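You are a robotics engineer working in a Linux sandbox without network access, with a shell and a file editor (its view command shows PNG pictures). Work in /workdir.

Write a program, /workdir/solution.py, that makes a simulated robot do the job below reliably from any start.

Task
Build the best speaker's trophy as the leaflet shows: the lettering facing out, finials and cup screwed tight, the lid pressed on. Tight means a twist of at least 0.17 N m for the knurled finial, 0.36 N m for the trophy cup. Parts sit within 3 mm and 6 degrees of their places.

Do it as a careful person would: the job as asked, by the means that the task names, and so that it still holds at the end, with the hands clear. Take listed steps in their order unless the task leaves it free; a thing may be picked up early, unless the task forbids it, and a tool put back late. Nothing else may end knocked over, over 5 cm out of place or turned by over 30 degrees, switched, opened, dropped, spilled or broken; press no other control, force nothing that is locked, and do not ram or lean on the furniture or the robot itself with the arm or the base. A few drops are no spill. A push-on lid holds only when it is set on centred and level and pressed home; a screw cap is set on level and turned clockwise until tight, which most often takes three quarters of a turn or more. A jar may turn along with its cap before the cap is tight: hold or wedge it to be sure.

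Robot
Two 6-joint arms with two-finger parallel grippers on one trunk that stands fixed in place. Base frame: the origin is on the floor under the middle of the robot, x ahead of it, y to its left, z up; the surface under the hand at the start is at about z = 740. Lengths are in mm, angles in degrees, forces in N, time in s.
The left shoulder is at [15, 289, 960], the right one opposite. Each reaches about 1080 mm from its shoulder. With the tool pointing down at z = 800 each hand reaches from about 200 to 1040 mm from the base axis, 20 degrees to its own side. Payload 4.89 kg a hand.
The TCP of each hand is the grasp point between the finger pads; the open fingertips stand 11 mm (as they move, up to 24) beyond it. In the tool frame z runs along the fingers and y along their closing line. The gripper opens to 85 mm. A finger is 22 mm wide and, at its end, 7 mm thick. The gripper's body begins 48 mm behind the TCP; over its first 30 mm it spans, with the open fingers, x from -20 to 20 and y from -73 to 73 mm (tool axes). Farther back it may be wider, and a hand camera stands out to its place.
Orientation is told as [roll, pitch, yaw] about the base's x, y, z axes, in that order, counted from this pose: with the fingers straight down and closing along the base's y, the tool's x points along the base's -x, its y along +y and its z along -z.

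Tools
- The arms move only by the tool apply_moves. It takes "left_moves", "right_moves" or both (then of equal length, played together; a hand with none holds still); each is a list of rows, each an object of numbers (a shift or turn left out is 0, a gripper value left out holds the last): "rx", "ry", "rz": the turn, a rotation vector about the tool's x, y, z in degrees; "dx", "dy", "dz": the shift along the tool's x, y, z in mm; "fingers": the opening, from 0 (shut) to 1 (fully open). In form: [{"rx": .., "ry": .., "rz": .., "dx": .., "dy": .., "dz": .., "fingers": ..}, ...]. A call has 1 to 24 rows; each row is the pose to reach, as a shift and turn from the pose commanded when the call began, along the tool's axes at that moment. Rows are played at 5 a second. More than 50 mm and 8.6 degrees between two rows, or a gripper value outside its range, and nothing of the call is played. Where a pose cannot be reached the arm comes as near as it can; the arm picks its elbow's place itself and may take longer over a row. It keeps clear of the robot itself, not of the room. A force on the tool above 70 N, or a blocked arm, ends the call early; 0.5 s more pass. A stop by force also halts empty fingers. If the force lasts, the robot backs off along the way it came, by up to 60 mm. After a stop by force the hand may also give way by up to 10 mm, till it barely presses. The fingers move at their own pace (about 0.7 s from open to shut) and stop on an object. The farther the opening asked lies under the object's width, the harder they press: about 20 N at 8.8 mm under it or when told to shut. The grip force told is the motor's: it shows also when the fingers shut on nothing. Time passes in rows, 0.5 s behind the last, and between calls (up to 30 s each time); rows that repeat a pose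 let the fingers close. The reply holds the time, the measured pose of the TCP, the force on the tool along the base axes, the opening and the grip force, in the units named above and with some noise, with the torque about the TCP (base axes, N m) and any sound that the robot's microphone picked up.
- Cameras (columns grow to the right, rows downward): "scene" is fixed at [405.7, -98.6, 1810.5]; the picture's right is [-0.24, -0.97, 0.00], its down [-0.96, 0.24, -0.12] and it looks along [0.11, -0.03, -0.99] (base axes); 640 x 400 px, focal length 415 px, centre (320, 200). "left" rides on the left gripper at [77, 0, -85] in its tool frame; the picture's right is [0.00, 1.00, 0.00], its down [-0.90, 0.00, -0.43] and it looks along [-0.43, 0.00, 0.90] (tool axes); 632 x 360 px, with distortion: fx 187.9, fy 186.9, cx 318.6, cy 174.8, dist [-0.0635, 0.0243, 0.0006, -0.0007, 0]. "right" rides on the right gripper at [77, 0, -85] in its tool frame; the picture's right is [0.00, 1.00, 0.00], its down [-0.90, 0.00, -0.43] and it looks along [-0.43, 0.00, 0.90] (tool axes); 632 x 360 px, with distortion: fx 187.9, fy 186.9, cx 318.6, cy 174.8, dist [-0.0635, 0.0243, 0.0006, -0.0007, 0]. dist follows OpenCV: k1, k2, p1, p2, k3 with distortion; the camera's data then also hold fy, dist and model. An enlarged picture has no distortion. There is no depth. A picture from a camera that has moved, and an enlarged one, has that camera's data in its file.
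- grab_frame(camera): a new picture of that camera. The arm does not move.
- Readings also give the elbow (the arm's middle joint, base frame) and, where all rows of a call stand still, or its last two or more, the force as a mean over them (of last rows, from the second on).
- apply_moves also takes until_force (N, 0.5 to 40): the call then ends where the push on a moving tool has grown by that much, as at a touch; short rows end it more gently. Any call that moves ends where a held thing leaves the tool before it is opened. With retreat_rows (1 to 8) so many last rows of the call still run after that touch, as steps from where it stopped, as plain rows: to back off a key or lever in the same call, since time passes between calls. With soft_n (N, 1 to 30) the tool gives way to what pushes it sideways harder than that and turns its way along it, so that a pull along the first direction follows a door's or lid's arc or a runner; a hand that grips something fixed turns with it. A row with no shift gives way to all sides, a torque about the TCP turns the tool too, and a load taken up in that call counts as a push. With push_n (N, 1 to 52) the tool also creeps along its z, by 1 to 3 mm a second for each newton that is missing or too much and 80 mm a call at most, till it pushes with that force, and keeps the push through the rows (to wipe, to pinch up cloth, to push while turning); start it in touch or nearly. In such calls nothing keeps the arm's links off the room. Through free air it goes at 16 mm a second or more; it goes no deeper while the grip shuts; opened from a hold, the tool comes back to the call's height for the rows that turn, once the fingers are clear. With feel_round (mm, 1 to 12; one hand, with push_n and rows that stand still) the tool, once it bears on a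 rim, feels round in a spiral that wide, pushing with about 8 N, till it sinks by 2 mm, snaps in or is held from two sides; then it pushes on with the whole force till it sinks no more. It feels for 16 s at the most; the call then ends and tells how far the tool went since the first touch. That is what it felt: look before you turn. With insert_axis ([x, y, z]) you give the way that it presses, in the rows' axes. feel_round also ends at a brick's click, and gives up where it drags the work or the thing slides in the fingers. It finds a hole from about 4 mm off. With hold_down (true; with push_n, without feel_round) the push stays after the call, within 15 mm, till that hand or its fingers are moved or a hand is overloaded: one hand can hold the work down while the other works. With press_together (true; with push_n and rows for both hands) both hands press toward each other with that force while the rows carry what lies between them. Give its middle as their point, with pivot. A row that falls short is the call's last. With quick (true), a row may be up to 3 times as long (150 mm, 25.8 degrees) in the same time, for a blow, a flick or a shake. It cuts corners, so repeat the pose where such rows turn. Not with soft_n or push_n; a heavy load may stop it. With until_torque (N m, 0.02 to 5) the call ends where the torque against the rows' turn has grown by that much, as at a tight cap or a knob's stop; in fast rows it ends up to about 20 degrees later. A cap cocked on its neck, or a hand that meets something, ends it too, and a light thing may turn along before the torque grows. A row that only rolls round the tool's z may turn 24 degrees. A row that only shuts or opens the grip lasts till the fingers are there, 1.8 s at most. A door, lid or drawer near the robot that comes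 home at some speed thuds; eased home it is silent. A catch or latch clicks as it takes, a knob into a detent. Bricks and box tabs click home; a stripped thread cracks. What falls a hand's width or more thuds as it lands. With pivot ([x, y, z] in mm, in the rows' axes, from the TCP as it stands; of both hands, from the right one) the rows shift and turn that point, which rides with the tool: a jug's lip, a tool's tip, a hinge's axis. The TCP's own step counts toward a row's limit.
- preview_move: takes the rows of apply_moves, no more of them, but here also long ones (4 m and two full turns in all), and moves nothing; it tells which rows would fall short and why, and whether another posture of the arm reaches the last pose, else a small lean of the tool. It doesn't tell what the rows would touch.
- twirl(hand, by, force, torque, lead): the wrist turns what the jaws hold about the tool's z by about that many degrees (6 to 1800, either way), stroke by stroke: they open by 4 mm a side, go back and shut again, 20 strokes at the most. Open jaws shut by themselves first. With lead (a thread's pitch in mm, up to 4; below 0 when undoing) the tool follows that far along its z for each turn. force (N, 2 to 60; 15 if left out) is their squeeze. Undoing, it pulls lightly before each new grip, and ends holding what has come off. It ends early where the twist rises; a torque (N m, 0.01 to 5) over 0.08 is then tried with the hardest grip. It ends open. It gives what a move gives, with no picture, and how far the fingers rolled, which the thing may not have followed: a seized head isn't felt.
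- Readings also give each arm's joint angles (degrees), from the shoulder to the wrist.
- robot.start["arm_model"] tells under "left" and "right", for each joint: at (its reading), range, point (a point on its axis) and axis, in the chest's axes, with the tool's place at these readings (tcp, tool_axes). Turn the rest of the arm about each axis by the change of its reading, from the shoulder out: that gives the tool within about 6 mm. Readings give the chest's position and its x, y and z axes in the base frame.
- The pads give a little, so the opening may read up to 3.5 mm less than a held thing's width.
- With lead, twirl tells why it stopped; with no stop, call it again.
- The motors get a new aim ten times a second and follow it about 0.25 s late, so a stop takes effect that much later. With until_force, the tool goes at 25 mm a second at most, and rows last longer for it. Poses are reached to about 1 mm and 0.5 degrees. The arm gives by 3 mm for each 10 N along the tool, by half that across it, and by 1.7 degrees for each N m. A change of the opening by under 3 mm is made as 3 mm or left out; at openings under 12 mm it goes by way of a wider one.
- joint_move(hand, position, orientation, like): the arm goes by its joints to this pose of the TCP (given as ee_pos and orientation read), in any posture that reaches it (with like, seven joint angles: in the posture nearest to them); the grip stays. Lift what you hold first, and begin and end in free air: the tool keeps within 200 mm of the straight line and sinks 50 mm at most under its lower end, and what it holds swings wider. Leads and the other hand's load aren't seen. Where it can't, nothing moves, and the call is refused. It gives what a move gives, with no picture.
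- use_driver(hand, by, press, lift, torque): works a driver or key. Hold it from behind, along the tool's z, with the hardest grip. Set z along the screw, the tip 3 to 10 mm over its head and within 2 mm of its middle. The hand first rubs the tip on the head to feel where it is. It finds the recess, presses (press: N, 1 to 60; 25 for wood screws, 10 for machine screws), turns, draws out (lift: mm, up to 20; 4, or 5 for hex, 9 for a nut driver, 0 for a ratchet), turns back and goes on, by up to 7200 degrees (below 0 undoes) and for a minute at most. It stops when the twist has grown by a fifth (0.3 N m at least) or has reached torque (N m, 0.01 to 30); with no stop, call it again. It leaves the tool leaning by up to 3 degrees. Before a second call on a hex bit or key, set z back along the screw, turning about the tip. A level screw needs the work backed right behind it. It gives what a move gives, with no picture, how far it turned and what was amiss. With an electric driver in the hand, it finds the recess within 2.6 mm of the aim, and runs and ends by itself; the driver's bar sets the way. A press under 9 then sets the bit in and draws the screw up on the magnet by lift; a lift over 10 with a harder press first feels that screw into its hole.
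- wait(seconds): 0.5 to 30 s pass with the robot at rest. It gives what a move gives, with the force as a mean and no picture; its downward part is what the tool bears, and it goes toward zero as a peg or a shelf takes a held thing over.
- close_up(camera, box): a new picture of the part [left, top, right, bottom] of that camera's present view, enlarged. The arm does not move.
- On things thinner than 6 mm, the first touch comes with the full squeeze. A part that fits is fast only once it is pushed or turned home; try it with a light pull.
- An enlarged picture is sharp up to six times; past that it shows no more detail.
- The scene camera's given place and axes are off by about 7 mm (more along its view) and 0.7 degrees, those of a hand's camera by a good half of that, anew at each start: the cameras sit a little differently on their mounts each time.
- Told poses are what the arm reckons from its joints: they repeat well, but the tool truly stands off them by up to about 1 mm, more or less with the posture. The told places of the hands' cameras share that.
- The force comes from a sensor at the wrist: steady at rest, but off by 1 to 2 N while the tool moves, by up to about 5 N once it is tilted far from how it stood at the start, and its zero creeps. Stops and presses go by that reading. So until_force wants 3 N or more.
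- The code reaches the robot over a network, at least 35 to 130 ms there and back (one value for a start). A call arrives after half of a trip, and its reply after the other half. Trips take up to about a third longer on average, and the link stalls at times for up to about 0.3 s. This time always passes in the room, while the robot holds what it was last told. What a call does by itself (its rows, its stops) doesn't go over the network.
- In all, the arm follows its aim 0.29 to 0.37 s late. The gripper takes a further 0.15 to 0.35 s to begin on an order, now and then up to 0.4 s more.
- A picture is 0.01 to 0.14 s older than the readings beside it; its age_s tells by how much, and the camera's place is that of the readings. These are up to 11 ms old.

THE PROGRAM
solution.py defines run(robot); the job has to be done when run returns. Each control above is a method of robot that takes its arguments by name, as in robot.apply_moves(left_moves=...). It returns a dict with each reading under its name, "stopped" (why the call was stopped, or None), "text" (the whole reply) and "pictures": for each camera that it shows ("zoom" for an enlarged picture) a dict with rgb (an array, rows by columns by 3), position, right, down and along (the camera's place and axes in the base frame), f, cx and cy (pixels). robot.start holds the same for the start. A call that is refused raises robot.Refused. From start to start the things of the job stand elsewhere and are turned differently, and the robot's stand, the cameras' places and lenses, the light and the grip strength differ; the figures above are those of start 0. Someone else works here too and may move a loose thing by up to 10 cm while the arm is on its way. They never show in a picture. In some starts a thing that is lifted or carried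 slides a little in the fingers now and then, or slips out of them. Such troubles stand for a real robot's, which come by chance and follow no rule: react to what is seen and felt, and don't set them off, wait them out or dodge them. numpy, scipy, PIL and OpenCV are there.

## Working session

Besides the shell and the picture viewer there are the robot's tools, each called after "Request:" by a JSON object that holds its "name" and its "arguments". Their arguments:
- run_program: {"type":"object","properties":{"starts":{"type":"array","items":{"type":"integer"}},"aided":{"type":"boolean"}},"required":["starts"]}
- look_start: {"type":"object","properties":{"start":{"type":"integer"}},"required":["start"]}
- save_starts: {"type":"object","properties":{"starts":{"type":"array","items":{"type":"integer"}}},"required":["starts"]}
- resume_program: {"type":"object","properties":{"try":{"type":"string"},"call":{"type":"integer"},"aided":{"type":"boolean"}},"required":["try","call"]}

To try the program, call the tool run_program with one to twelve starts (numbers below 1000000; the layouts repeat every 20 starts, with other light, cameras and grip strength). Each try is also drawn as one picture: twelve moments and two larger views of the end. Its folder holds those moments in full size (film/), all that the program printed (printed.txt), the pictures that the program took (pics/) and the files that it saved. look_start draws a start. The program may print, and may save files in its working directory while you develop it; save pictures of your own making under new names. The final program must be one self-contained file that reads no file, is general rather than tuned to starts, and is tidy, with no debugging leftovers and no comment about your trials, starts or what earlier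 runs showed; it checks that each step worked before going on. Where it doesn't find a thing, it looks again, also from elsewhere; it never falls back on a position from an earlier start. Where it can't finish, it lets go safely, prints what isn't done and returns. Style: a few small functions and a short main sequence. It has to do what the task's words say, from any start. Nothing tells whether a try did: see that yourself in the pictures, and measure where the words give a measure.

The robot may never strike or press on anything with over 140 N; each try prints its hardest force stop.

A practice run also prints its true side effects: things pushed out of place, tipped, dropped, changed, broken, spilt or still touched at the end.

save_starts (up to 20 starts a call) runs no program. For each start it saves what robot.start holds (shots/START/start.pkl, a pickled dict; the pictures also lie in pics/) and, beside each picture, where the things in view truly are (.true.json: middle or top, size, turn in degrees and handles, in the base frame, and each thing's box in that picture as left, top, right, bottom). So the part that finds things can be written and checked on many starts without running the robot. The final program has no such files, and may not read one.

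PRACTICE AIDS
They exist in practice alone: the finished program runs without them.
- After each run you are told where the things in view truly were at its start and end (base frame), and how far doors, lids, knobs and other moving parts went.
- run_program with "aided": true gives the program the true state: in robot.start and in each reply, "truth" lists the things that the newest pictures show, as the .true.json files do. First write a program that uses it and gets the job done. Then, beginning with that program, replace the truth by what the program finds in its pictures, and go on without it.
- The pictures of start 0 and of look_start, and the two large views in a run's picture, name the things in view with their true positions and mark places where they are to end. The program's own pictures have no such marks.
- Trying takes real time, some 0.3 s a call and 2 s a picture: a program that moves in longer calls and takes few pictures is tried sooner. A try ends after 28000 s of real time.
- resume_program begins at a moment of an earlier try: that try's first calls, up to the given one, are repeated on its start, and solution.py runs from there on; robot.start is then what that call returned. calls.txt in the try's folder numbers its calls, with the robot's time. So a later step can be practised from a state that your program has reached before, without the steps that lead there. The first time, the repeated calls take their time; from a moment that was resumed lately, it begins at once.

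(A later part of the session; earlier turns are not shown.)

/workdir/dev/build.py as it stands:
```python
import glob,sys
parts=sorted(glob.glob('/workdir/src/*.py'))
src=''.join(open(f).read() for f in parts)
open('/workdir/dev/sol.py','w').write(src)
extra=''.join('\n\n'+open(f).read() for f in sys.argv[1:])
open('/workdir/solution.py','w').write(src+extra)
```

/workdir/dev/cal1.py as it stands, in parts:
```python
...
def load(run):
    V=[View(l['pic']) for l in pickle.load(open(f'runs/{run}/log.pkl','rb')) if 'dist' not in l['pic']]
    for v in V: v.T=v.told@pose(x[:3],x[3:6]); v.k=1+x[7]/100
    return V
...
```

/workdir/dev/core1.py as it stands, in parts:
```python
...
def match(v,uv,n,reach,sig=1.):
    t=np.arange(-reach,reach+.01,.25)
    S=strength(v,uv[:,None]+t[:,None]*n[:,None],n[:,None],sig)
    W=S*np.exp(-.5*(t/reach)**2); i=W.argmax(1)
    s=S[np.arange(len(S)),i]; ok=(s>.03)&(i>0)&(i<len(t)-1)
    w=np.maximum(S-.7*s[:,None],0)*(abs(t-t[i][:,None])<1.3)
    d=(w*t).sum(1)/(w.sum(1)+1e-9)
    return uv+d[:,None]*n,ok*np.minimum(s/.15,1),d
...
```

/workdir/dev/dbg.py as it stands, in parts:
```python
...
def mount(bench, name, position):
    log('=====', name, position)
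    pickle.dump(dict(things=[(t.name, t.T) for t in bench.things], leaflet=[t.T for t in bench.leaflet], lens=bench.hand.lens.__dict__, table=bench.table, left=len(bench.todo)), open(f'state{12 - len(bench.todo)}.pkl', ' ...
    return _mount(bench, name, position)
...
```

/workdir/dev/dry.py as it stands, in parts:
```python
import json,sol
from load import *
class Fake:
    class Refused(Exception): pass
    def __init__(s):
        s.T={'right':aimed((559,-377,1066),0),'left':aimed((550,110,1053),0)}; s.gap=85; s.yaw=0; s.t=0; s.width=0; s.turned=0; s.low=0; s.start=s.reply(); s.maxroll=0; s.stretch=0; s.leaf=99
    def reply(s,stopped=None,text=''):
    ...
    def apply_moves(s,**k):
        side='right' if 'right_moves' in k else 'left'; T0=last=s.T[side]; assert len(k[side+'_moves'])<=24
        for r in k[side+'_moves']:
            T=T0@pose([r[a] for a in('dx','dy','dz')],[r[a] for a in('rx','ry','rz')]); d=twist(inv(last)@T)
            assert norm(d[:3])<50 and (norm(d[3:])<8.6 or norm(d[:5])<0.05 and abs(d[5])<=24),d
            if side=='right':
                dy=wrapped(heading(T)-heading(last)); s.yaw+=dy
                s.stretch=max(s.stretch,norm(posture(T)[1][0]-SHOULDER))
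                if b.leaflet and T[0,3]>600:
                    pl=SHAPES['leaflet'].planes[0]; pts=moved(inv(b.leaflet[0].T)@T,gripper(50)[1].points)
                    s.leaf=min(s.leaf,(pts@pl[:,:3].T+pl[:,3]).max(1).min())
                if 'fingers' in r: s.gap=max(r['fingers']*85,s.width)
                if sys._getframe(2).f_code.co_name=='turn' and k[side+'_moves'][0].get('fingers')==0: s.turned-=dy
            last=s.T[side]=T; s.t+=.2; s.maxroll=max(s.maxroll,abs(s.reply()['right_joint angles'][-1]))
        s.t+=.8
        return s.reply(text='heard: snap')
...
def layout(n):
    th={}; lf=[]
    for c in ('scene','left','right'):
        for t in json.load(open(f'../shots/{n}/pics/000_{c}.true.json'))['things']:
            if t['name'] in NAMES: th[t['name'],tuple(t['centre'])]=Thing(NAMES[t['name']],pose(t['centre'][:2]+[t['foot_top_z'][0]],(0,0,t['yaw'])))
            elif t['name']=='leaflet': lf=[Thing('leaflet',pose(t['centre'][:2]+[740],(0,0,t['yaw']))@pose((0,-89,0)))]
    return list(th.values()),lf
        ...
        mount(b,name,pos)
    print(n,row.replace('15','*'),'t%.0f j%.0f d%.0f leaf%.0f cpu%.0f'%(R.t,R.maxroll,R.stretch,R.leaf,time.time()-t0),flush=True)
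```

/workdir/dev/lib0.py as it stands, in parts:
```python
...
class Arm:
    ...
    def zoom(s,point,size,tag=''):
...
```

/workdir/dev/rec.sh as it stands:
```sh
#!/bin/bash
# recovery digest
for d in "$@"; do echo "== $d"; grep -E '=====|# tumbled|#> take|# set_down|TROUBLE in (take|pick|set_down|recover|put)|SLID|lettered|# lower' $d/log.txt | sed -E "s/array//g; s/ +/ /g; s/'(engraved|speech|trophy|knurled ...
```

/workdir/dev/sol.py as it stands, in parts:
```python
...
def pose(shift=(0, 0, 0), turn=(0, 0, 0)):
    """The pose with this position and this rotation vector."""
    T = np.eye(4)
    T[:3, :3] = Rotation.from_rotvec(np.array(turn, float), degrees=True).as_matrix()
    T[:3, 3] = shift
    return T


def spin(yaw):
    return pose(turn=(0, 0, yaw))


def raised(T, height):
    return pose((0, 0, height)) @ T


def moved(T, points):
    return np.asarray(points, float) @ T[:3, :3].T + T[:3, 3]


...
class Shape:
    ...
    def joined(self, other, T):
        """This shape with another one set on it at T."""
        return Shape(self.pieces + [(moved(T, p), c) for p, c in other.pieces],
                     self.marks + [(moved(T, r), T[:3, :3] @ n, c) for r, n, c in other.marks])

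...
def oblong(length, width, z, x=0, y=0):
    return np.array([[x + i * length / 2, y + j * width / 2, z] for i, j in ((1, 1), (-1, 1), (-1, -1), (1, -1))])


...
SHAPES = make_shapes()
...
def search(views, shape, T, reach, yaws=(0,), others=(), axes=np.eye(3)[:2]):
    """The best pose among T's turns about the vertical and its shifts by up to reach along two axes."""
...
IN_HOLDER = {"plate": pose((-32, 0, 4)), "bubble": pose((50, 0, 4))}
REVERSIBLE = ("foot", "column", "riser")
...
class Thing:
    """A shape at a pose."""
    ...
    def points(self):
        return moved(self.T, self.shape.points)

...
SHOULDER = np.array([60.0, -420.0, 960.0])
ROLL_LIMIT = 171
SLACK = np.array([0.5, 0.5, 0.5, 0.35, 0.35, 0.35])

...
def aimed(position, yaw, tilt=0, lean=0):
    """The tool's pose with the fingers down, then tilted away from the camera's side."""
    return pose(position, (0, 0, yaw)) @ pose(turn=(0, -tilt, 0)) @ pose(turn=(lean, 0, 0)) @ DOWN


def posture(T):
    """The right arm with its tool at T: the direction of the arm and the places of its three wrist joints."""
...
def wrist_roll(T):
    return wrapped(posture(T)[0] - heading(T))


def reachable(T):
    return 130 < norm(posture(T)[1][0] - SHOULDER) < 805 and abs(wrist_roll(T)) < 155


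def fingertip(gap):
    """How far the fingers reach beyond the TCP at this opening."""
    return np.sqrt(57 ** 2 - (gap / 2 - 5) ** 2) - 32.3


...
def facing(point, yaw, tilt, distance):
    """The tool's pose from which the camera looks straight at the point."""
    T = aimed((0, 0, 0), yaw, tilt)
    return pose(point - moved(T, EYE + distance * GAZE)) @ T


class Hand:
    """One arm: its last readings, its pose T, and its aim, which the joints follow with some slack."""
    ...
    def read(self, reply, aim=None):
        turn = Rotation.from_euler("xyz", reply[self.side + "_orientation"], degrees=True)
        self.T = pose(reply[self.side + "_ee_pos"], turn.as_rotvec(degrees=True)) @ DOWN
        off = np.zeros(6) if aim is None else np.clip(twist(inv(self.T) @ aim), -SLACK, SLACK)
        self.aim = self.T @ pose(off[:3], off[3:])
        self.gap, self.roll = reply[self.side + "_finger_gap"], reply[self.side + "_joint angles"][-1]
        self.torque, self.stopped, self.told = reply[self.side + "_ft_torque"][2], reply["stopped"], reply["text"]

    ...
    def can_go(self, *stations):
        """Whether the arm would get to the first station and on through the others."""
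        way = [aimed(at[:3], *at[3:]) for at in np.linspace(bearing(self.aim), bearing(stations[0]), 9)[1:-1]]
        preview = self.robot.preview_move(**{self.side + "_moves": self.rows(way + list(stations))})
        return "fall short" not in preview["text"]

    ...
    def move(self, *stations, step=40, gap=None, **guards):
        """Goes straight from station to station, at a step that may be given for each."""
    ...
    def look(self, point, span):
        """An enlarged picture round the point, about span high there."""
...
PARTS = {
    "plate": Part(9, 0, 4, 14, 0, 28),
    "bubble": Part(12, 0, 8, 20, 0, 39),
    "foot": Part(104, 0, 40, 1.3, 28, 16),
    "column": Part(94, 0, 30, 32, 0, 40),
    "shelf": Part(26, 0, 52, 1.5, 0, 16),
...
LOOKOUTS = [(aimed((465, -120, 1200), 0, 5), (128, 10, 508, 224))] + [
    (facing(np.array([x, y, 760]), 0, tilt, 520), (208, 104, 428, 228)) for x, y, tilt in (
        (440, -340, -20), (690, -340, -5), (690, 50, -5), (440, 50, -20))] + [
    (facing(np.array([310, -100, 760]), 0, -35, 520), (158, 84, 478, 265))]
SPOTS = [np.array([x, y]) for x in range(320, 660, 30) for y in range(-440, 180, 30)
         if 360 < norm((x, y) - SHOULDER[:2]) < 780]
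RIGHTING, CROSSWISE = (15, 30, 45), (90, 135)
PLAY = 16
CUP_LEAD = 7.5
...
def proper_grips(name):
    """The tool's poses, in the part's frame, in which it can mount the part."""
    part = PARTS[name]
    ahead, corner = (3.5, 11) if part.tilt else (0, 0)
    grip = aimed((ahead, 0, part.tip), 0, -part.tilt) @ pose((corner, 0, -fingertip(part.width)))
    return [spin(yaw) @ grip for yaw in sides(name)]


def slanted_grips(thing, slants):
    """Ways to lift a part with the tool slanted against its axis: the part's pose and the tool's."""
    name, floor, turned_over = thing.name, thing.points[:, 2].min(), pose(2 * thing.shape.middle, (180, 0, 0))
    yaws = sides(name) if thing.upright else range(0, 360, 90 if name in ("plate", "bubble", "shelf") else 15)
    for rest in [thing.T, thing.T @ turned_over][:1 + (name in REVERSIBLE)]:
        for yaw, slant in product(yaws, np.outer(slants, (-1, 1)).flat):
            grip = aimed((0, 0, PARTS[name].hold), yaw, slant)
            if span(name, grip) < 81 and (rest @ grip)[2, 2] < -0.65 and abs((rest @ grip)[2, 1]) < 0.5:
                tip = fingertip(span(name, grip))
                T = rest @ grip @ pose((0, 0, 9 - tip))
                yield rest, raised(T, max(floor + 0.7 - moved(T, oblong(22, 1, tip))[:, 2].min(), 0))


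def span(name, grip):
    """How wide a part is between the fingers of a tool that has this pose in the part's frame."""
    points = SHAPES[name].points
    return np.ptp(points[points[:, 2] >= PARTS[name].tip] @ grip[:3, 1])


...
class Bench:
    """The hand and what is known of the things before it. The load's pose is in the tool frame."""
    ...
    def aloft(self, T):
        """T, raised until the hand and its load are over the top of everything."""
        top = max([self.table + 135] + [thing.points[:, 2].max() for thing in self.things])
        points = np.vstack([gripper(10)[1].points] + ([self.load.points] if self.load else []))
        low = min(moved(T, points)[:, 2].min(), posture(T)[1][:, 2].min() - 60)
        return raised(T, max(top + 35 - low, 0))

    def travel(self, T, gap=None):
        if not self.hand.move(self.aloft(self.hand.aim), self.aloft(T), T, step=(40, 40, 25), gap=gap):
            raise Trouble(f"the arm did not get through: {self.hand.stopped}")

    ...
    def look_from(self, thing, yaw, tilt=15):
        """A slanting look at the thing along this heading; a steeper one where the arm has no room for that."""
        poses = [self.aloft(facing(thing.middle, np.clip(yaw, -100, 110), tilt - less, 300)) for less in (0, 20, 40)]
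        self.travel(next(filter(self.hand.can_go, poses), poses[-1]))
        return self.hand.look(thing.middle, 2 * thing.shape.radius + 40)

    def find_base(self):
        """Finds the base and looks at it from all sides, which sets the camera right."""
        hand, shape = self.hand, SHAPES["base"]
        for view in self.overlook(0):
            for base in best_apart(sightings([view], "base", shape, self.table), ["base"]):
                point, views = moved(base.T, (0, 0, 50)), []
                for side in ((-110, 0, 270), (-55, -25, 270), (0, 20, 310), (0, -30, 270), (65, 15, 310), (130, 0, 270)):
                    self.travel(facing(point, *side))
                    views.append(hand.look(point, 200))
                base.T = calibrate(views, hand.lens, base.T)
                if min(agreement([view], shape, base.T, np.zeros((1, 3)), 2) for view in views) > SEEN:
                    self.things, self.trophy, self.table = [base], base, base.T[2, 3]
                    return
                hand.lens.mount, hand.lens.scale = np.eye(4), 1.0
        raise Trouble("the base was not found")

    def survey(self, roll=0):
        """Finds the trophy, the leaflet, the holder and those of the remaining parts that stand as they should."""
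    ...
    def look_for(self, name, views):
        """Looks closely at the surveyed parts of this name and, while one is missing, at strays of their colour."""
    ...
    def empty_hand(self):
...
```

```bash
cd /workdir/dev; export OMP_NUM_THREADS=1; cat ../src/*.py > sol.py; cat > elb.py <<'E'
from sol import *
import glob,re,sys
def elbow(T):
    pan,j=posture(T); w=j[0]-SHOULDER; u=np.array([np.cos(np.radians(pan)),np.sin(np.radians(pan)),0]); r=w@u; d=norm(w)
    a=np.arctan2(w[2],r)+np.arccos(np.clip((425**2+d*d-392**2)/(2*425*d),-1,1))
    return SHOULDER+425*(np.cos(a)*u+np.sin(a)*np.array([0,0,1])),90-np.degrees(a),d,r
if __name__=='__main__':
  for f in sorted(glob.glob('../runs/02[1-7]*/log.txt')):
    best=[];
    for l in open(f):
        m=re.match(r't([\d.]+) (\S+) (\S+) (\S+) (\S+) (\S+) (\S+) (\S+) g',l)
        if m:
            v=[float(x) for x in m.groups()[2:]]
            if v[1]>400: continue
            e,j2,d,r=elbow(aimed(v[:3],*v[3:]))
            best.append((j2,e.round(),round(d),m.group(2),v))
            if 'leant' in l and 'blocked' in l: print('   BLOCK',round(j2,1),e.round(),round(d),v)
    b=min(best,key=lambda x:x[0]); n=int(re.search(r'start(\d+)',f).group(1))
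    print(f[8:-8],n%20,round(b[0],1),*b[1:])
E
python elb.py
```

```text
021_start95 15 13.0 [ 142. -372. 1374.] 512 __ini [509.6, -75.3, 977.9, -47.8, 15.2, -0.1]
022_start81 1 -5.3 [  21. -415. 1383.] 588 trave [433.4, -339.9, 1171.1, -0.2, -20.0, 0.0]
022_start91 11 -5.6 [  19. -415. 1383.] 587 trave [433.0, -340.6, 1171.1, -0.1, -19.7, 0.1]
022_start92 12 -42.0 [-223. -392. 1276.] 302 let_g [279.2, -308.0, 1001.2, 50.0, 0.1, -0.1]
022_start95 15 -9.0 [  -6. -430. 1380.] 368 let_g [482.1, -235.5, 994.1, -1.9, 16.5, 0.0]
024_start100 0 -5.3 [  21. -415. 1383.] 588 trave [433.2, -339.9, 1171.6, 0.1, -20.0, 0.2]
024_start101 1 -13.5 [ -35. -446. 1373.] 499 run [455.8, -159.6, 1155.4, 25.9, 15.0, 0.2]
024_start102 2 -27.2 [-134. -435. 1338.] 288 trave [320.0, -267.3, 950.8, 50.2, 0.1, -0.2]
024_start103 3 -14.0 [ -40. -441. 1372.] 391 trave [453.9, -222.7, 1036.3, -4.8, 15.2, -0.2]
024_start104 4 -8.9 [  -5. -425. 1380.] 353 trave [447.9, -201.1, 963.0, 65.1, 15.1, -0.1]
024_start105 5 -13.8 [ -35. -455. 1373.] 290 trave [392.7, -186.1, 953.7, -0.0, 20.0, 0.1]
024_start106 6 -35.5 [-186. -442. 1306.] 266 trave [275.5, -267.5, 951.0, 49.7, -0.1, -0.1]
024_start107 7 -5.4 [  21. -415. 1383.] 588 trave [433.5, -339.7, 1171.3, 0.0, -19.9, 0.2]
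024_start108 8 -24.2 [-100. -490. 1348.] 299 trave [268.8, -183.8, 951.4, 49.9, -0.1, 0.1]
024_start109 9 -21.8 [ -97. -402. 1355.] 301 trave [397.3, -265.4, 963.3, 65.0, 15.0, -0.3]
024_start110 10 -28.5 [-134. -481. 1333.] 335 trave [341.4, -188.6, 1035.8, 20.5, 15.0, 0.0]
024_start111 11 -5.5 [  20. -415. 1383.] 587 trave [432.9, -339.8, 1171.2, -0.2, -19.8, 0.0]
025_start112 12 -11.1 [ -21. -431. 1377.] 339 fumbl [387.1, -198.8, 940.8, -62.1, -9.8, 2.7]
025_start113 13 -5.3 [  21. -415. 1383.] 588 trave [433.8, -339.8, 1171.3, 0.0, -19.9, 0.1]
025_start114 14 -31.8 [-132. -304. 1321.] 279 trave [341.0, -434.0, 954.8, 49.9, -0.0, -0.1]
025_start115 15 -7.0 [  13. -397. 1382.] 417 __ini [488.2, -482.9, 994.2, -0.0, -0.0, 0.0]
025_start116 16 -5.4 [  21. -415. 1383.] 588 trave [432.9, -339.7, 1171.6, 0.1, -20.0, 0.1]
025_start117 17 -18.6 [ -60. -359. 1363.] 324 trave [405.5, -447.0, 955.2, -40.2, -0.0, 0.0]
025_start118 18 -5.4 [  21. -415. 1383.] 588 trave [433.3, -339.7, 1171.9, 0.1, -19.9, 0.1]
025_start119 19 -12.8 [ -32. -438. 1375.] 333 trave [402.1, -168.7, 963.7, 65.1, 14.8, -0.1]
026_start120 0 -5.3 [  21. -415. 1383.] 588 trave [433.6, -339.3, 1171.8, -0.2, -19.9, -0.0]
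026_start121 1 -7.2 [  11. -400. 1382.] 501 __ini [513.0, -464.2, 1089.9, -0.0, -0.1, 0.1]
026_start122 2 -13.2 [ -36. -435. 1374.] 331 trave [406.9, -179.3, 963.6, 64.8, 15.0, -0.2]
026_start123 3 -5.4 [  22. -432. 1383.] 332 trave [453.0, -180.1, 953.9, -0.1, 20.2, 0.1]
026_start124 4 -9.3 [  -8. -426. 1379.] 352 trave [445.5, -201.7, 963.6, 64.9, 14.8, -0.1]
026_start125 5 -13.2 [ -30. -455. 1374.] 293 trave [392.4, -181.7, 953.8, 0.0, 20.0, -0.2]
026_start126 6 -5.4 [  20. -415. 1383.] 588 trave [433.1, -340.0, 1171.4, -0.1, -19.9, -0.1]
026_start127 7 -5.4 [  20. -415. 1383.] 588 trave [433.0, -338.8, 1171.3, -0.2, -19.9, -0.2]
026_start128 8 -7.4 [   9. -440. 1381.] 323 trave [424.7, -164.8, 954.5, -0.0, 20.0, 0.1]
026_start129 9 -22.3 [-100. -404. 1353.] 299 trave [393.6, -260.9, 963.7, 64.9, 15.1, -0.3]
026_start130 10 -24.8 [-117. -437. 1346.] 286 trave [350.5, -203.9, 963.2, 64.9, 15.2, 0.0]
026_start131 11 -5.5 [  19. -415. 1383.] 587 trave [433.1, -340.2, 1171.5, 0.2, -19.7, 0.2]
027_start132 12 -33.2 [-145. -530. 1316.] 223 trave [252.1, -200.2, 936.3, -0.0, 14.9, -0.2]
027_start133 13 -24.9 [ -33. -267. 1345.] 257 trave [373.7, -576.7, 937.7, -0.3, 15.0, -0.1]
027_start134 14 -57.3 [-265. -269. 1189.] 247 trave [214.8, -356.4, 955.6, -0.2, -5.3, -0.2]
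027_start135 15 -35.3 [-136. -273. 1307.] 220 trave [371.3, -439.6, 935.8, -0.2, 15.0, 0.1]
027_start136 16 -24.5 [-111. -461. 1347.] 244 trave [341.0, -230.1, 936.3, -0.2, 15.1, 0.1]
027_start137 17 -30.3 [-107. -555. 1327.] 233 trave [221.0, -170.2, 936.8, -0.1, 15.2, -0.0]
027_start138 18 -28.9 [-144. -443. 1332.] 231 trave [341.4, -260.5, 936.3, 0.1, 15.0, 0.2]
027_start139 19 -32.2 [-159. -361. 1320.] 224 trave [371.7, -349.7, 937.1, -0.3, 15.1, 0.1]
   BLOCK -35.6 [-186. -447. 1306.] 318 [260.7, -234.1, 997.9, -53.4, -8.6, -0.5]
   BLOCK -53.8 [-270. -513. 1211.] 226 [178.0, -236.5, 945.7, 49.3, 4.6, 0.2]
   BLOCK -40.6 [-215. -389. 1283.] 210 [318.7, -315.4, 936.2, -5.8, 13.4, -0.1]
   BLOCK -40.7 [-215. -385. 1282.] 227 [321.5, -317.6, 950.8, -6.1, 12.4, 0.1]
   BLOCK -37.7 [-198. -391. 1296.] 216 [329.7, -315.9, 936.8, -6.2, 13.3, 0.1]
   BLOCK -40.5 [-214. -390. 1283.] 209 [318.7, -314.4, 936.0, -5.7, 13.5, -0.1]
   BLOCK -38.4 [-202. -389. 1293.] 226 [329.9, -316.9, 946.3, -5.9, 12.8, 0.1]
   BLOCK -37.7 [-198. -390. 1296.] 215 [329.9, -317.1, 935.9, -6.1, 13.3, 0.0]
   BLOCK -38.3 [-201. -390. 1294.] 265 [342.5, -318.1, 984.9, -6.2, 13.0, 0.1]
   BLOCK -40.5 [-214. -390. 1283.] 209 [319.3, -314.8, 936.1, -5.9, 13.7, -0.1]
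   BLOCK -38.3 [-202. -388. 1293.] 225 [331.4, -317.9, 945.9, -5.9, 13.2, 0.0]
027_start140 0 -54.7 [-179. -672. 1206.] 196 trave [122.3, -226.5, 936.0, 0.1, 15.0, 0.1]
027_start141 1 -19.0 [ -64. -481. 1362.] 276 let_g [349.0, -187.7, 960.3, -20.9, 21.1, 4.0]
```

```bash
cd /workdir; cp -r src src_run027; cat dev/ed.py; cd dev; python - <<'E'
import re
def sub(f,a,b):
    s=open(f).read(); assert s.count(a)==1,(f,a,s.count(a)); open(f,'w').write(s.replace(a,b))
H='../src/40_hand.py'; J='../src/50_job.py'
sub(H,'''def reachable(T):
    return 130 < norm(posture(T)[1][0] - SHOULDER) < 805 and abs(wrist_roll(T)) < 155
''','''def reachable(T):
    """Whether the arm gets to T with the wrist in its range and without swinging the elbow out behind the robot."""
    wrist = posture(T)[1][0] - SHOULDER
    reach = norm(wrist)
    bend = np.arccos(min((reach ** 2 + UPPER_ARM ** 2 - FOREARM ** 2) / (2 * UPPER_ARM * reach), 1))
    return 130 < reach < 805 and np.degrees(np.arcsin(wrist[2] / reach) + bend) < 118 and abs(wrist_roll(T)) < 155
''')
sub(H,'''ROLL_LIMIT = 171
''','''UPPER_ARM, FOREARM = 425, 392
ROLL_LIMIT = 171
''')
sub(J,'''        """A slanting look at the thing along this heading; a steeper one where the arm has no room for that."""
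        poses = [self.aloft(facing(thing.middle, np.clip(yaw, -100, 110), tilt - less, 300)) for less in (0, 20, 40)]
        self.travel(next(filter(self.hand.can_go, poses), poses[-1]))
        return self.hand.look(thing.middle, 2 * thing.shape.radius + 40)
''','''        """A slanting look at the thing along this heading; a steeper one where the arm has no room for that."""
        for share, less in product((1, 0.5, 0), (0, 20, 40)):
            T = self.aloft(facing(thing.middle, share * np.clip(yaw, -100, 110), tilt - less, 300))
            if reachable(T) and self.hand.can_go(T):
                self.travel(T)
                break
        return self.hand.look(thing.middle, 2 * thing.shape.radius + 40)
''')
sub(J,'PLAY = 16','PLAY = 10')
sub(J,'''    for rest in [thing.T, thing.T @ turned_over][:1 + (name in REVERSIBLE)]:
        for yaw, slant in product(yaws, np.outer(slants, (-1, 1)).flat):
            grip = aimed((0, 0, PARTS[name].hold), yaw, slant)
            if span(name, grip) < 81 and (rest @ grip)[2, 2] < -0.65 and abs((rest @ grip)[2, 1]) < 0.5:
                tip = fingertip(span(name, grip))
                T = rest @ grip @ pose((0, 0, 9 - tip))
                yield rest, raised(T, max(floor + 0.7 - moved(T, oblong(22, 1, tip))[:, 2].min(), 0))
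''','''    holds = [PARTS[name].hold, 6][:1 + (name in IN_HOLDER and slants is CROSSWISE)]
    for rest in [thing.T, thing.T @ turned_over][:1 + (name in REVERSIBLE)]:
        for hold, yaw, slant in product(holds, yaws, np.outer(slants, (-1, 1)).flat):
            grip = aimed((0, 0, hold), yaw, slant)
            if (rest @ grip)[2, 2] < -0.65 and abs((rest @ grip)[2, 1]) < 0.5 and span(name, grip) < 81:
                tip = fingertip(span(name, grip))
                T = rest @ grip @ pose((0, 0, 9 - tip))
                lowest = moved(T, oblong(22, span(name, grip) + 14, tip))[:, 2].min()
                yield rest, raised(T, max(floor + 0.7 - lowest, 0))
''')
sub(J,'''    points = SHAPES[name].points
    return np.ptp(points[points[:, 2] >= PARTS[name].tip] @ grip[:3, 1])
''','''    points = np.r_[SHAPES[name].points, SHAPES[name].skin]
    x, y, _ = moved(inv(grip), points[points[:, 2] >= PARTS[name].tip * (name == "lid")]).T
    return np.ptp(y[abs(x) < 15])
''')
E
cat ../src/*.py > sol.py; python - <<'E'
from sol import *
for n in PARTS:
    print(n,PARTS[n].width,[round(span(n,g),1) for g in proper_grips(n)][:4])
    th=Thing(n,pose((500,0,760),(90,0,0)))
    print('   ',sorted({(round(span(n,inv(r)@T)),round(np.degrees(np.arccos(-r[:3,2]@T[:3,2])))) for s in (RIGHTING,CROSSWISE) for r,T in slanted_grips(th,s)}))
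    th=Thing(n,pose((500,0,740)))
    print('   ',sorted({(round(span(n,inv(r)@T)),round(np.degrees(np.arccos(-r[:3,2]@T[:3,2])))) for s in (RIGHTING,CROSSWISE) for r,T in slanted_grips(th,s)}))
E
```

```text
def sub(path, *pairs):
    p='/workdir/src/'+path; s=open(p).read()
    for a,b in zip(pairs[::2],pairs[1::2]):
        assert s.count(a)==1,(s.count(a),a)
        s=s.replace(a,b)
    open(p,'w').write(s)
def between(path,a,b,new):
    p='/workdir/src/'+path; s=open(p).read()
    i=s.index(a); j=s.index(b,i) if b else len(s)
    open(p,'w').write(s[:i]+new+s[j:])
plate 4 [np.float64(2.7), np.float64(2.7)]
    [(70, 45), (70, 90), (70, 135)]
    [(3, 15), (3, 30), (4, 30), (4, 45)]
bubble 8 [np.float64(8.0), np.float64(8.0)]
    [(16, 90), (44, 45), (44, 90), (44, 135)]
    [(8, 15), (8, 30), (8, 45)]
foot 40 [np.float64(40.0), np.float64(39.8), np.float64(40.0), np.float64(39.8)]
    [(40, 45), (40, 90), (40, 135)]
    [(40, 15), (40, 30), (40, 45), (40, 135)]
column 30 [np.float64(30.0), np.float64(29.9), np.float64(30.0), np.float64(29.9)]
    [(30, 45), (30, 90), (30, 135)]
    [(30, 15), (30, 30), (30, 45), (30, 135)]
shelf 52 [np.float64(51.6), np.float64(51.6)]
    []
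    [(52, 15), (52, 30), (52, 45)]
finial 25 [np.float64(25.0), np.float64(24.9), np.float64(25.0), np.float64(24.9)]
    [(25, 45), (25, 90), (25, 135)]
    [(25, 15), (25, 30), (25, 45)]
riser 34 [np.float64(34.0), np.float64(33.9), np.float64(34.0), np.float64(33.9)]
    [(34, 45), (34, 90), (34, 135)]
    [(34, 15), (34, 30), (34, 45), (34, 135)]
cup 53 [np.float64(53.0), np.float64(53.0)]
    [(70, 90), (77, 45), (77, 90), (77, 135), (80, 45), (80, 90), (80, 135)]
    [(53, 15), (53, 30), (53, 45)]
lid 21 [np.float64(21.9), np.float64(21.8), np.float64(21.9), np.float64(21.8)]
    [(22, 45), (22, 90), (22, 135)]
    [(22, 15), (22, 30), (22, 45)]
```

```bash
cd /workdir/dev; export OMP_NUM_THREADS=1; python - <<'E'
from ed import *
sub('50_job.py','''    return np.ptp(y[abs(x) < 15])
''','''    return max(np.ptp(y[abs(x) < 15]), PARTS[name].width)
''')
s=open('dry.py').read()
if 'elb' not in s:
    s=s.replace("from load import *","from load import *\nfrom elb import elbow").replace("s.leaf=99","s.leaf=99; s.elb=999").replace("                s.stretch=max(","                s.elb=min(s.elb,elbow(T)[0][0])\n                s.stretch=max(").replace("leaf%.0f cpu%.0f'%(R.t,R.maxroll,R.stretch,R.leaf,","leaf%.0f elb%.0f cpu%.0f'%(R.t,R.maxroll,R.stretch,R.leaf,R.elb,")
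    open('dry.py','w').write(s)
E
cat ../src/*.py > sol.py; nproc; (for g in "0 1 2 3 4" "5 6 7 8 9" "10 11 12 13 14" "15 16 17 18 19"; do timeout 550 python dry.py $g > ../tmp/dry_${g%% *}.txt 2>&1 & done; wait); cat ../tmp/dry_0.txt ../tmp/dry_5.txt ../tmp/dry_10.txt ../tmp/dry_15.txt
```

```text
1
0  pla2/5 bub8/8 foo*/2 foo*/2 col*/10 col*/11 she*/* fin*/5 fin*/5 ris*/4 cup*/* lid*/11 t608 j171 d743 leaf99 elb30 cpu25
1  pla2/5 bub8/8 foo*/3 foo*/3 col*/10 col*/11 she*/* fin*/5 fin*/5 ris*/4 cup*/* lid*/11 t617 j171 d761 leaf20 elb-34 cpu24
2  pla2/5 bub8/8 foo*/1 foo*/3 col*/10 col*/11 she*/* fin14/5 fin*/5 ris*/4 cup*/* lid*/11 t624 j171 d676 leaf72 elb-71 cpu25
3  pla2/5 bub8/8 foo*/2 foo*/3 col*/10 col*/11 she*/* fin*/5 fin*/5 ris7/4 cup*/* lid*/11 t621 j171 d798 leaf51 elb-141 cpu25
4  pla2/5 bub8/8 foo14/3 foo*/2 col*/10 col*/11 she*/* fin*/5 fin*/5 ris*/4 cup*/* lid*/11 t625 j171 d766 leaf42 elb-13 cpu22
5  pla2/5 bub8/8 foo*/3 foo*/2 col*/10 col*/11 she*/* fin*/5 fin-inf~*(-*)~-inf_* fin*/5 ris*/4 cup*/* lid*/11 t651 j171 d768 leaf35 elb-92 cpu28
6  pla2/5 bub8/8 foo*/2 foo*/2 col*/10 col*/11 she-inf~*(*)~-inf_* she*/* fin*/5 fin*/5 ris5/4 cup*/* lid*/11 t626 j171 d779 leaf16 elb-112 cpu29
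7  pla2/5 bub8/8 foo*/2 foo*/2 col*/10 col*/11 she*/* fin*/5 fin*/5 ris*/4 cup*/* lid*/11 t596 j171 d709 leaf31 elb-55 cpu27
8  pla2/5 bub8/8 foo*/2 foo*/3 col*/10 col*/11 she*/* fin-4~*(*)~-inf_* fin*/5 fin5/5 ris*/4 cup*/* lid*/11 t642 j171 d696 leaf32 elb-113 cpu30
9  pla2/5 bub8/8 foo*/3 foo*/2 col*/10 col*/11 she*/* fin14/5 fin*/5 ris*/4 cup*/* lid*/11 t635 j171 d764 leaf99 elb-14 cpu18
10  pla2/5 bub8/8 foo*/2 foo*/2 col*/10 col*/11 she*/* fin*/5 fin*/5 ris14/4 cup*/* lid*/11 t605 j171 d783 leaf71 elb-111 cpu24
11  pla2/5 bub8/8 foo*/2 foo*/2 col*/10 col*/11 she*/* fin*/5 fin*/5 ris*/4 cup8/* lid*/11 t594 j171 d782 leaf18 elb-57 cpu27
12  pla2/5 bub8/8 foo*/2 foo*/2 col*/10 col*/11 she*/* fin*/5 fin*/5 ris*/4 cup*/* lid*/11 t607 j171 d766 leaf45 elb-32 cpu30
13  pla2/5 bub8/8 foo13/2 foo*/3 col*/10 col*/11 she*/* fin*/5 fin-4~*(*)~-inf_* fin*/5 ris*/4 cup*/* lid*/11 t645 j171 d760 leaf37 elb-19 cpu32
14  pla2/5 bub8/8 foo*/2 foo*/2 col*/10 col*/11 she*/* fin*/5 fin*/5 ris*/4 cup*/* lid*/11 t613 j171 d759 leaf22 elb-53 cpu19
15  pla2/5 bub8/8 foo*/2 foo*/2 col*/10 col*/11 she*/* fin*/5 fin*/5 ris*/4 cup*/* lid*/11 t599 j171 d752 leaf22 elb-113 cpu24
16  pla2/5 bub6/8 foo*/2 foo*/2 col*/10 col*/11 she*/* fin*/5 fin*/5 ris*/4 cup*/* lid9/11 t596 j171 d796 leaf28 elb18 cpu26
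17  pla2/5 bub8/8 foo13/2 foo*/2 col*/10 col*/11 she-inf~*(*)~-inf_* she*/* fin*/5 fin*/5 ris*/4 cup*/* lid*/11 t623 j171 d787 leaf32 elb9 cpu29
18  pla2/5 bub8/8 foo*/3 foo*/3 col*/10 col*/11 she*/* fin*/5 fin-inf~*(-*)~-inf_* fin*/5 ris*/4 cup*/* lid*/11 t646 j171 d793 leaf17 elb-101 cpu26
19  pla2/5 bub8/8 foo*/2 foo*/3 col*/10 col*/11 she*/* fin*/5 fin*/5 ris-inf~*(-*)~*(-45)_* ris*/4 cup*/* lid*/11 t647 j171 d787 leaf37 elb-107 cpu25
```

```bash
cd /workdir/dev; python - <<'E'
from ed import *
sub('50_job.py','''                for side in ((-110, 0, 270), (-55, -25, 270), (0, 20, 310), (0, -30, 270), (65, 15, 310), (130, 0, 270)):
                    self.travel(facing(point, *side))
''','''                for T in filter(reachable, [facing(point, *side) for side in ALL_ROUND]):
                    self.travel(T)
''','''SPOTS = [''','''ALL_ROUND = [(-110, 0, 270), (-55, -25, 270), (0, 20, 310), (0, -30, 270), (65, 15, 310), (130, 0, 270)]
SPOTS = [''')
E
cat ../src/*.py > sol.py; export OMP_NUM_THREADS=1; python - <<'E'
from dry import *
for n in range(20):
    th,lf=layout(n); B=[t for t in th if t.name=='base'][0]; p=moved(B.T,(0,0,50))
    print(n,p.round(),[int(reachable(facing(p,*s))) for s in ALL_ROUND],[int(norm(posture(facing(p,*s))[1][0]-SHOULDER)) for s in ALL_ROUND])
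print([reachable(T@spin(r)) for T,_ in LOOKOUTS for r in (0,20,-20)])
E
cd ..; for s in 133 134 136 137 140; do echo $s; grep -A2 'fumbl' runs/027_start$s/log.txt | grep -E '^t' | cut -c1-70 | awk '{print $1,$2}' | tr '\n' ' '; echo; done; head -3 runs/027_start134/calls.txt
```

```text
0 [ 630. -147.  790.] [1, 1, 1, 1, 1, 1] [593, 603, 391, 729, 456, 577]
1 [ 555. -111.  790.] [1, 1, 1, 1, 1, 1] [550, 544, 363, 676, 401, 528]
2 [457. -81. 790.] [1, 1, 1, 1, 1, 1] [497, 470, 333, 607, 336, 466]
3 [ 569. -177.  790.] [1, 1, 1, 1, 1, 1] [530, 542, 332, 665, 399, 514]
4 [ 494. -102.  790.] [1, 1, 1, 1, 1, 1] [510, 494, 335, 628, 356, 483]
5 [ 515. -180.  790.] [1, 1, 1, 1, 1, 1] [485, 494, 295, 616, 355, 467]
6 [558. -92. 790.] [1, 1, 1, 1, 1, 1] [563, 552, 377, 686, 409, 539]
7 [ 594. -109.  790.] [1, 1, 1, 1, 1, 1] [582, 579, 389, 711, 434, 561]
8 [ 551. -167.  790.] [1, 1, 1, 1, 1, 1] [520, 528, 325, 652, 386, 502]
9 [ 434. -168.  790.] [1, 1, 1, 1, 1, 1] [431, 427, 261, 551, 297, 408]
10 [ 404. -107.  790.] [1, 1, 1, 1, 1, 1] [446, 418, 294, 553, 292, 415]
11 [ 593. -142.  790.] [1, 1, 1, 1, 1, 1] [565, 571, 368, 698, 425, 547]
12 [526. -86. 790.] [1, 1, 1, 1, 1, 1] [542, 526, 363, 662, 386, 516]
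13 [ 562. -127.  790.] [1, 1, 1, 1, 1, 1] [548, 546, 357, 676, 403, 527]
14 [499. -75. 790.] [1, 1, 1, 1, 1, 1] [529, 507, 357, 644, 369, 501]
15 [567. -93. 790.] [1, 1, 1, 1, 1, 1] [569, 560, 382, 694, 416, 545]
16 [593. -85. 790.] [1, 1, 1, 1, 1, 1] [594, 585, 404, 719, 440, 570]
17 [ 599. -141.  790.] [1, 1, 1, 1, 1, 1] [570, 576, 373, 704, 431, 552]
18 [ 547. -118.  790.] [1, 1, 1, 1, 1, 1] [541, 535, 353, 666, 393, 518]
19 [447. -74. 790.] [1, 1, 1, 1, 1, 1] [494, 464, 335, 602, 332, 463]
[np.True_, np.True_, np.True_, np.True_, np.True_, np.True_, np.True_, np.True_, np.True_, np.True_, np.True_, np.True_, np.True_, np.True_, np.True_, np.True_, np.True_, np.True_]
133
t96.7 fumbl t98.0 fumbl t99.8 fumbl t101.3 open_ t103.0 let_g t396.9 fumbl t398.2 fumbl t400.0 fumbl t401.5 open_ t403.3 let_g t950.9 fumbl t952.8 fumbl t954.5 fumbl t956.5 open_ t958.2 let_g 
134
t94.8 fumbl t96.1 fumbl t97.8 fumbl t99.2 open_ t100.9 let_g t263.8 fumbl t265.5 fumbl t267.1 open_ t268.8 let_g t1067.8 fumbl t1070.0 fumbl t1071.7 fumbl t1073.7 open_ t1075.4 let_g 
136
t96.5 fumbl t97.8 fumbl t99.6 fumbl t101.4 open_ t103.1 let_g t236.3 fumbl t238.1 fumbl t239.7 open_ t241.4 let_g t846.4 fumbl t848.4 fumbl t850.2 fumbl t852.1 open_ t853.9 let_g 
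137
t90.3 fumbl t92.1 fumbl t93.7 open_ t95.4 let_g t215.1 fumbl t216.9 fumbl t218.4 open_ t220.2 let_g t958.8 fumbl t960.5 fumbl t962.3 fumbl t964.2 open_ t966.0 let_g 
140
t95.3 fumbl t97.0 fumbl t98.5 open_ t100.2 let_g t597.1 fumbl t598.8 fumbl t600.5 open_ t602.2 let_g t1636.2 fumbl t1638.5 fumbl t1640.2 fumbl t1641.9 open_ t1643.6 let_g 
1 3.1 s apply_moves
2 6.5 s apply_moves
3 6.6 s close_up
```

```bash
cd /workdir; for p in 133:403.3 134:268.8 136:241.4 137:220.2 140:100.2 140:602.2; do s=${p%:*}; t=${p#*:}; echo $p $(grep " $t s" runs/027_start$s/calls.txt); done
cat > dev/x13.py <<'E'
def run(robot):
    b = Bench(Hand(robot, 'right')); hand = b.hand
    hand.move(raised(hand.aim, 60))
    b.find_base()
    if robot.start['t'] > 150:
        b.trophy.shape = b.trophy.shape.joined(SHAPES['plate'], pose(b.todo.pop(0)[1]))
    views = b.survey()
    b.look_for(b.todo[0][0], views)
    try:
        mount(b, *b.todo[0]); print('MOUNTED')
    except Trouble as e:
        print('FAILED', e); b.empty_hand()
    hand.move(raised(b.aloft(hand.aim), 30))
E
python dev/build.py dev/dbg.py dev/x13.py
```

```text
133:403.3 191 403.3 s apply_moves
134:268.8 135 268.8 s apply_moves
136:241.4 118 241.4 s apply_moves
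137:220.2 116 220.2 s apply_moves
140:100.2 43 100.2 s apply_moves
140:602.2 258 602.2 s apply_moves
```

Request:
{"name": "resume_program", "arguments": {"try": "027_start134", "call": 135, "aided": true}}

```text
start 134: the program ran to its end; ended at 1080 s after 313 calls; force stops 0; side effects: none; picture: runs/028_start134/film.png
truly, at the start (base frame, mm): trophy base middle [499.0, -75.0, 806.0], turned -37.0 degrees; engraved plate middle [646.0, -77.0, 761.0], turned -95.0 degrees; speech bubble middle [638.0, -159.0, 771.0], turned -95.0 degrees; column foot middle [564.0, 66.0, 745.0], turned 17.0 degrees; trophy column middle [601.0, 207.0, 774.0], turned 149.0 degrees; column foot middle [421.0, 144.0, 745.0], turned -131.0 degrees; trophy column middle [348.0, -3.0, 774.0], turned 95.0 degrees; marble shelf middle [691.0, 92.0, 762.0], turned 89.0 degrees; short riser middle [468.0, -217.0, 751.0], turned 164.0 degrees; knurled finial middle [723.0, -311.0, 753.0], turned -123.0 degrees; knurled finial middle [607.0, -226.0, 753.0], turned -73.0 degrees; trophy cup middle [424.0, -343.0, 769.0], turned -60.0 degrees; trophy lid middle [617.0, -328.0, 769.0], turned 2.0 degrees; plate holder middle [643.0, -109.0, 748.0], turned -95.0 degrees; leaflet middle [858.0, -24.0, 873.0], turned -87.0 degrees
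truly, at the end (base frame, mm): trophy base middle [499.0, -75.0, 806.0], turned -37.0 degrees; engraved plate middle [479.0, -101.0, 788.0], turned -37.0 degrees; speech bubble middle [693.0, -137.0, 744.0], turned -167.0 degrees; column foot middle [564.0, 66.0, 745.0], turned 17.0 degrees; trophy column middle [601.0, 207.0, 774.0], turned 149.0 degrees; column foot middle [421.0, 144.0, 745.0], turned -131.0 degrees; trophy column middle [348.0, -3.0, 774.0], turned 95.0 degrees; marble shelf middle [691.0, 92.0, 762.0], turned 89.0 degrees; short riser middle [468.0, -217.0, 751.0], turned 164.0 degrees; knurled finial middle [723.0, -311.0, 753.0], turned -123.0 degrees; knurled finial middle [607.0, -226.0, 753.0], turned -73.0 degrees; trophy cup middle [424.0, -343.0, 769.0], turned -60.0 degrees; trophy lid middle [617.0, -328.0, 769.0], turned 2.0 degrees; plate holder middle [643.0, -109.0, 748.0], turned -95.0 degrees; leaflet middle [858.0, -24.0, 873.0], turned -87.0 degrees
Trouble with the bubble: the hand met something on its way down to the bubble.
Trouble with the bubble: the hand met something on its way down to the bubble.
Trouble with the bubble: the hand met something on its way down to the bubble.
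Trouble with the bubble: the hand met something on its way down to the bubble.
Trouble with the bubble: the hand met something on its way down to the bubble.
Trouble with the bubble: the hand met something on its way down to the bubble.
Trouble with the bubble: the hand met something on its way down to the bubble.
Trouble with the bubble: the hand met something on its way down to the bubble.
FAILED the bubble could not be mounted
```

Request:
{"name": "resume_program", "arguments": {"try": "027_start140", "call": 43, "aided": true}}

```text
start 140: the program ran to its end; ended at 304 s after 101 calls; force stops 0; side effects: none; picture: runs/029_start140/film.png
truly, at the start (base frame, mm): trophy base middle [630.0, -147.0, 806.0], turned -80.0 degrees; engraved plate middle [754.0, -151.0, 761.0], turned -85.0 degrees; speech bubble middle [761.0, -232.0, 771.0], turned -85.0 degrees; column foot middle [454.0, -45.0, 745.0], turned 59.0 degrees; trophy column middle [458.0, 41.0, 774.0], turned 145.0 degrees; column foot middle [470.0, -154.0, 745.0], turned 67.0 degrees; trophy column middle [591.0, 126.0, 774.0], turned 146.0 degrees; marble shelf middle [721.0, 67.0, 762.0], turned 122.0 degrees; short riser middle [650.0, -295.0, 751.0], turned -70.0 degrees; knurled finial middle [677.0, -385.0, 753.0], turned -76.0 degrees; knurled finial middle [498.0, -415.0, 753.0], turned 44.0 degrees; trophy cup middle [624.0, -507.0, 769.0], turned -18.0 degrees; trophy lid middle [562.0, -312.0, 769.0], turned 46.0 degrees; plate holder middle [757.0, -183.0, 748.0], turned -85.0 degrees
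truly, at the end (base frame, mm): trophy base middle [630.0, -147.0, 806.0], turned -80.0 degrees; engraved plate middle [598.0, -152.0, 788.0], turned -80.0 degrees; speech bubble middle [762.0, -232.0, 771.0], turned -85.0 degrees; column foot middle [454.0, -45.0, 745.0], turned 59.0 degrees; trophy column middle [458.0, 41.0, 774.0], turned 145.0 degrees; column foot middle [470.0, -154.0, 745.0], turned 67.0 degrees; trophy column middle [591.0, 126.0, 774.0], turned 146.0 degrees; marble shelf middle [721.0, 67.0, 762.0], turned 122.0 degrees; short riser middle [650.0, -295.0, 751.0], turned -70.0 degrees; knurled finial middle [677.0, -385.0, 753.0], turned -76.0 degrees; knurled finial middle [498.0, -415.0, 753.0], turned 44.0 degrees; trophy cup middle [624.0, -507.0, 769.0], turned -18.0 degrees; trophy lid middle [562.0, -312.0, 769.0], turned 46.0 degrees; plate holder middle [758.0, -182.0, 748.0], turned -85.0 degrees; leaflet middle [916.0, -184.0, 873.0], turned -95.0 degrees
MOUNTED
```

```bash
cd /workdir; ls runs | tail -4; grep -E 'roomiest|#> take|TROUBLE|tumbled|^t[0-9.]+ take' runs/028_start134/log.txt | cut -c1-200 | head -40; W=150 dev/rec.sh runs/029_start140
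```

```text
027_start140
027_start141
028_start134
029_start140
  # tumbled 13 bubble 0.84 [ 692.6 -137.3  744.4] tilt 90 from [ 685. -137.  765.] [('speech bubble', [693.0, -137.0, 744.0], 90)]
  # roomiest room -inf None
  # roomiest room -2.8 [ 697. -158.  765.  -77.  -45.   -0.]
  # roomiest room -3.0 [ 688. -117.  766.  103.    0.    0.]
  #> take ('bubble', array([ 692.6, -137.7,  744.4]), 'span 44', 'slant 45')
t389.2 take 697.8 -158.5 770.8 -77.6 -45.2 -0.4 g54.1/0 F -0.4 -0.4 0.2 Q 0.12 0.05 -0.05 j68 !! stopped in row 11 TOUCH
  # TROUBLE in take the hand met something on its way down to the bubble
  # tumbled 24 bubble 0.84 [ 692.5 -137.3  744.4] tilt 90 from [ 685. -137.  765.] [('speech bubble', [693.0, -137.0, 744.0], 90)]
  # roomiest room -inf None
  # roomiest room -3.0 [ 697. -158.  765.  103.   45.    0.]
  # roomiest room -3.3 [ 688. -117.  766.  103.    0.    0.]
  #> take ('bubble', array([ 692.3, -137.4,  744.4]), 'span 44', 'slant 45')
t480.1 take 697.1 -157.2 770.9 102.2 45.0 0.6 g54.1/1 F -0.7 -0.2 0.2 Q 0.08 0.01 -0.06 j-112 !! stopped in row 11 TOUCH
  # TROUBLE in take the hand met something on its way down to the bubble
  # tumbled 35 bubble -0.67 [638.3 -64.1 764.7] tilt 159 from [646. -59. 771.] []
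  # tumbled 38 bubble 0.85 [ 692.6 -137.3  744.4] tilt 90 from [ 685. -137.  765.] [('speech bubble', [693.0, -137.0, 744.0], 90)]
  # roomiest room -inf None
  # roomiest room -2.9 [ 697. -158.  765.  -77.  -45.   -0.]
  # roomiest room -3.0 [ 688. -117.  766.  103.    0.    0.]
  #> take ('bubble', array([ 692.4, -137.7,  744.4]), 'span 44', 'slant 45')
t584.9 take 697.3 -158.0 771.1 -77.3 -44.9 0.1 g54.1/0 F -0.5 -0.1 -0.2 Q 0.09 0.02 -0.05 j68 !! stopped in row 11 TOUCH
  # TROUBLE in take the hand met something on its way down to the bubble
  # tumbled 49 bubble 0.85 [ 692.7 -137.3  744.4] tilt 90 from [ 685. -137.  765.] [('speech bubble', [693.0, -137.0, 744.0], 90)]
  # roomiest room -inf None
  # roomiest room -3.2 [ 697. -158.  765.  103.   45.    0.]
  # roomiest room -2.8 [ 688. -117.  766.  103.    0.    0.]
  #> take ('bubble', array([ 692.4, -137.7,  744.4]), 'span 15', 'slant 90')
t666.6 take 688.4 -116.7 774.0 102.7 -0.0 0.1 g25.1/0 F -0.2 0.4 0.9 Q -0.04 -0.02 0.00 j-88 !! stopped in row 11 TOUCH
  # TROUBLE in take the hand met something on its way down to the bubble
  # tumbled 60 bubble -0.79 [638.9 -56.1 770.5] tilt 146 from [647. -59. 771.] []
  # tumbled 63 bubble 0.84 [ 692.6 -137.4  744.4] tilt 90 from [ 685. -137.  765.] [('speech bubble', [693.0, -137.0, 744.0], 90)]
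  # roomiest room -inf None
  # roomiest room -3.0 [ 697. -158.  765.  103.   45.    0.]
  # roomiest room -2.7 [ 688. -117.  766.  -77.   -0.   -0.]
  #> take ('bubble', array([ 692.5, -137.7,  744.4]), 'span 15', 'slant 90')
t768.5 take 688.5 -116.8 774.0 -77.7 0.2 -0.1 g25.1/0 F 0.0 0.8 1.0 Q -0.10 0.03 0.01 j92 !! stopped in row 11 TOUCH
  # TROUBLE in take the hand met something on its way down to the bubble
  # tumbled 74 bubble -0.60 [640.7 -56.8 772.3] tilt 150 from [647. -59. 771.] []
  # tumbled 77 bubble 0.85 [ 692.6 -137.3  744.4] tilt 90 from [ 685. -137.  765.] [('speech bubble', [693.0, -137.0, 744.0], 90)]
  # roomiest room -inf None
== runs/029_start140
tumbled 13 plate 0.83 [ 720.9 -231.9 741.8] tilt 90 [('plate', [720, -232, 742], 90)]
===== plate (0, -33, 31)
lettered_pose (([ 0., -0., 180.]), 'top', ([1. , 0.1, 0. ]), 'front', ([-0., -0., 1.]))
take ('plate', ([ 720.6, -231.1, 741.8]), 'span 70', 'slant 90')
lower 0.1
set_down [311.5 145.28 741.83 -87.75 23.51 -23.51]
lettered_pose (([-0., -0., -0.]), 'top', ([0.5, 0.9, 0. ]), 'front', ([ 0., -0., 1.]))
take ('plate', ([320.2, 159.4, 741.8]), 'span 70', 'slant 45')
lower -0.3
set_down [320. 160. 739.83 0. 0. -30. ]
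lettered_pose (([-0., 0., 0.]), 'top', ([-0., -0., 1.]), 'front', ([-0.5, -0.9, -0. ]))
take ('plate', ([320.1, 160.3, 756.8]), 'span 4', 'slant 0')
lower -0.1
```

```bash
cd /workdir; ls runs/028_start134 | grep jpg | head -12; grep -E 'survey' runs/028_start134/log.txt | head -2 | cut -c1-300; cd dev; python - <<'E'
from PIL import Image
import glob
fs=sorted(glob.glob('../runs/028_start134/pics/*zoom.png'),key=lambda f:int(f.split('/')[-1].split('_')[0]))
import pickle
n=len(pickle.load(open('../runs/028_start134/pics.pkl','rb'))); fs=fs[-n:]
ims=[Image.open(fs[i]).convert('RGB') for i in (13,14,15,9)]
w,h=ims[0].size
M=Image.new('RGB',(2*w,2*h))
for i,im in enumerate(ims): M.paste(im.resize((w,h)),(i%2*w,i//2*h))
M.save('../tmp/m.png'); print(M.size)
E
```

```text
n014_tumbled_bubble.jpg
n016_sight_bubble.jpg
n017_sight_bubble.jpg
n025_tumbled_bubble.jpg
n027_sight_bubble.jpg
n028_sight_bubble.jpg
n036_tumbled_bubble.jpg
n039_tumbled_bubble.jpg
n041_sight_bubble.jpg
n042_sight_bubble.jpg
n050_tumbled_bubble.jpg
n052_sight_bubble.jpg
  # survey base(499,-75) finial(723,-311) foot(421,144) foot(564,66) finial(608,-227) column(600,208) lid(617,-328) shelf(691,92) riser(468,-217) column(348,-3) cup(423,-343) holder(642,-109) leaflet(859,-22)
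  # survey base(499,-75) finial(723,-311) foot(421,144) finial(608,-227) column(600,208) foot(564,66) lid(617,-328) shelf(690,92) riser(468,-217) column(348,-3) cup(423,-343) holder(642,-109) leaflet(859,-22)
(1264, 714)
```

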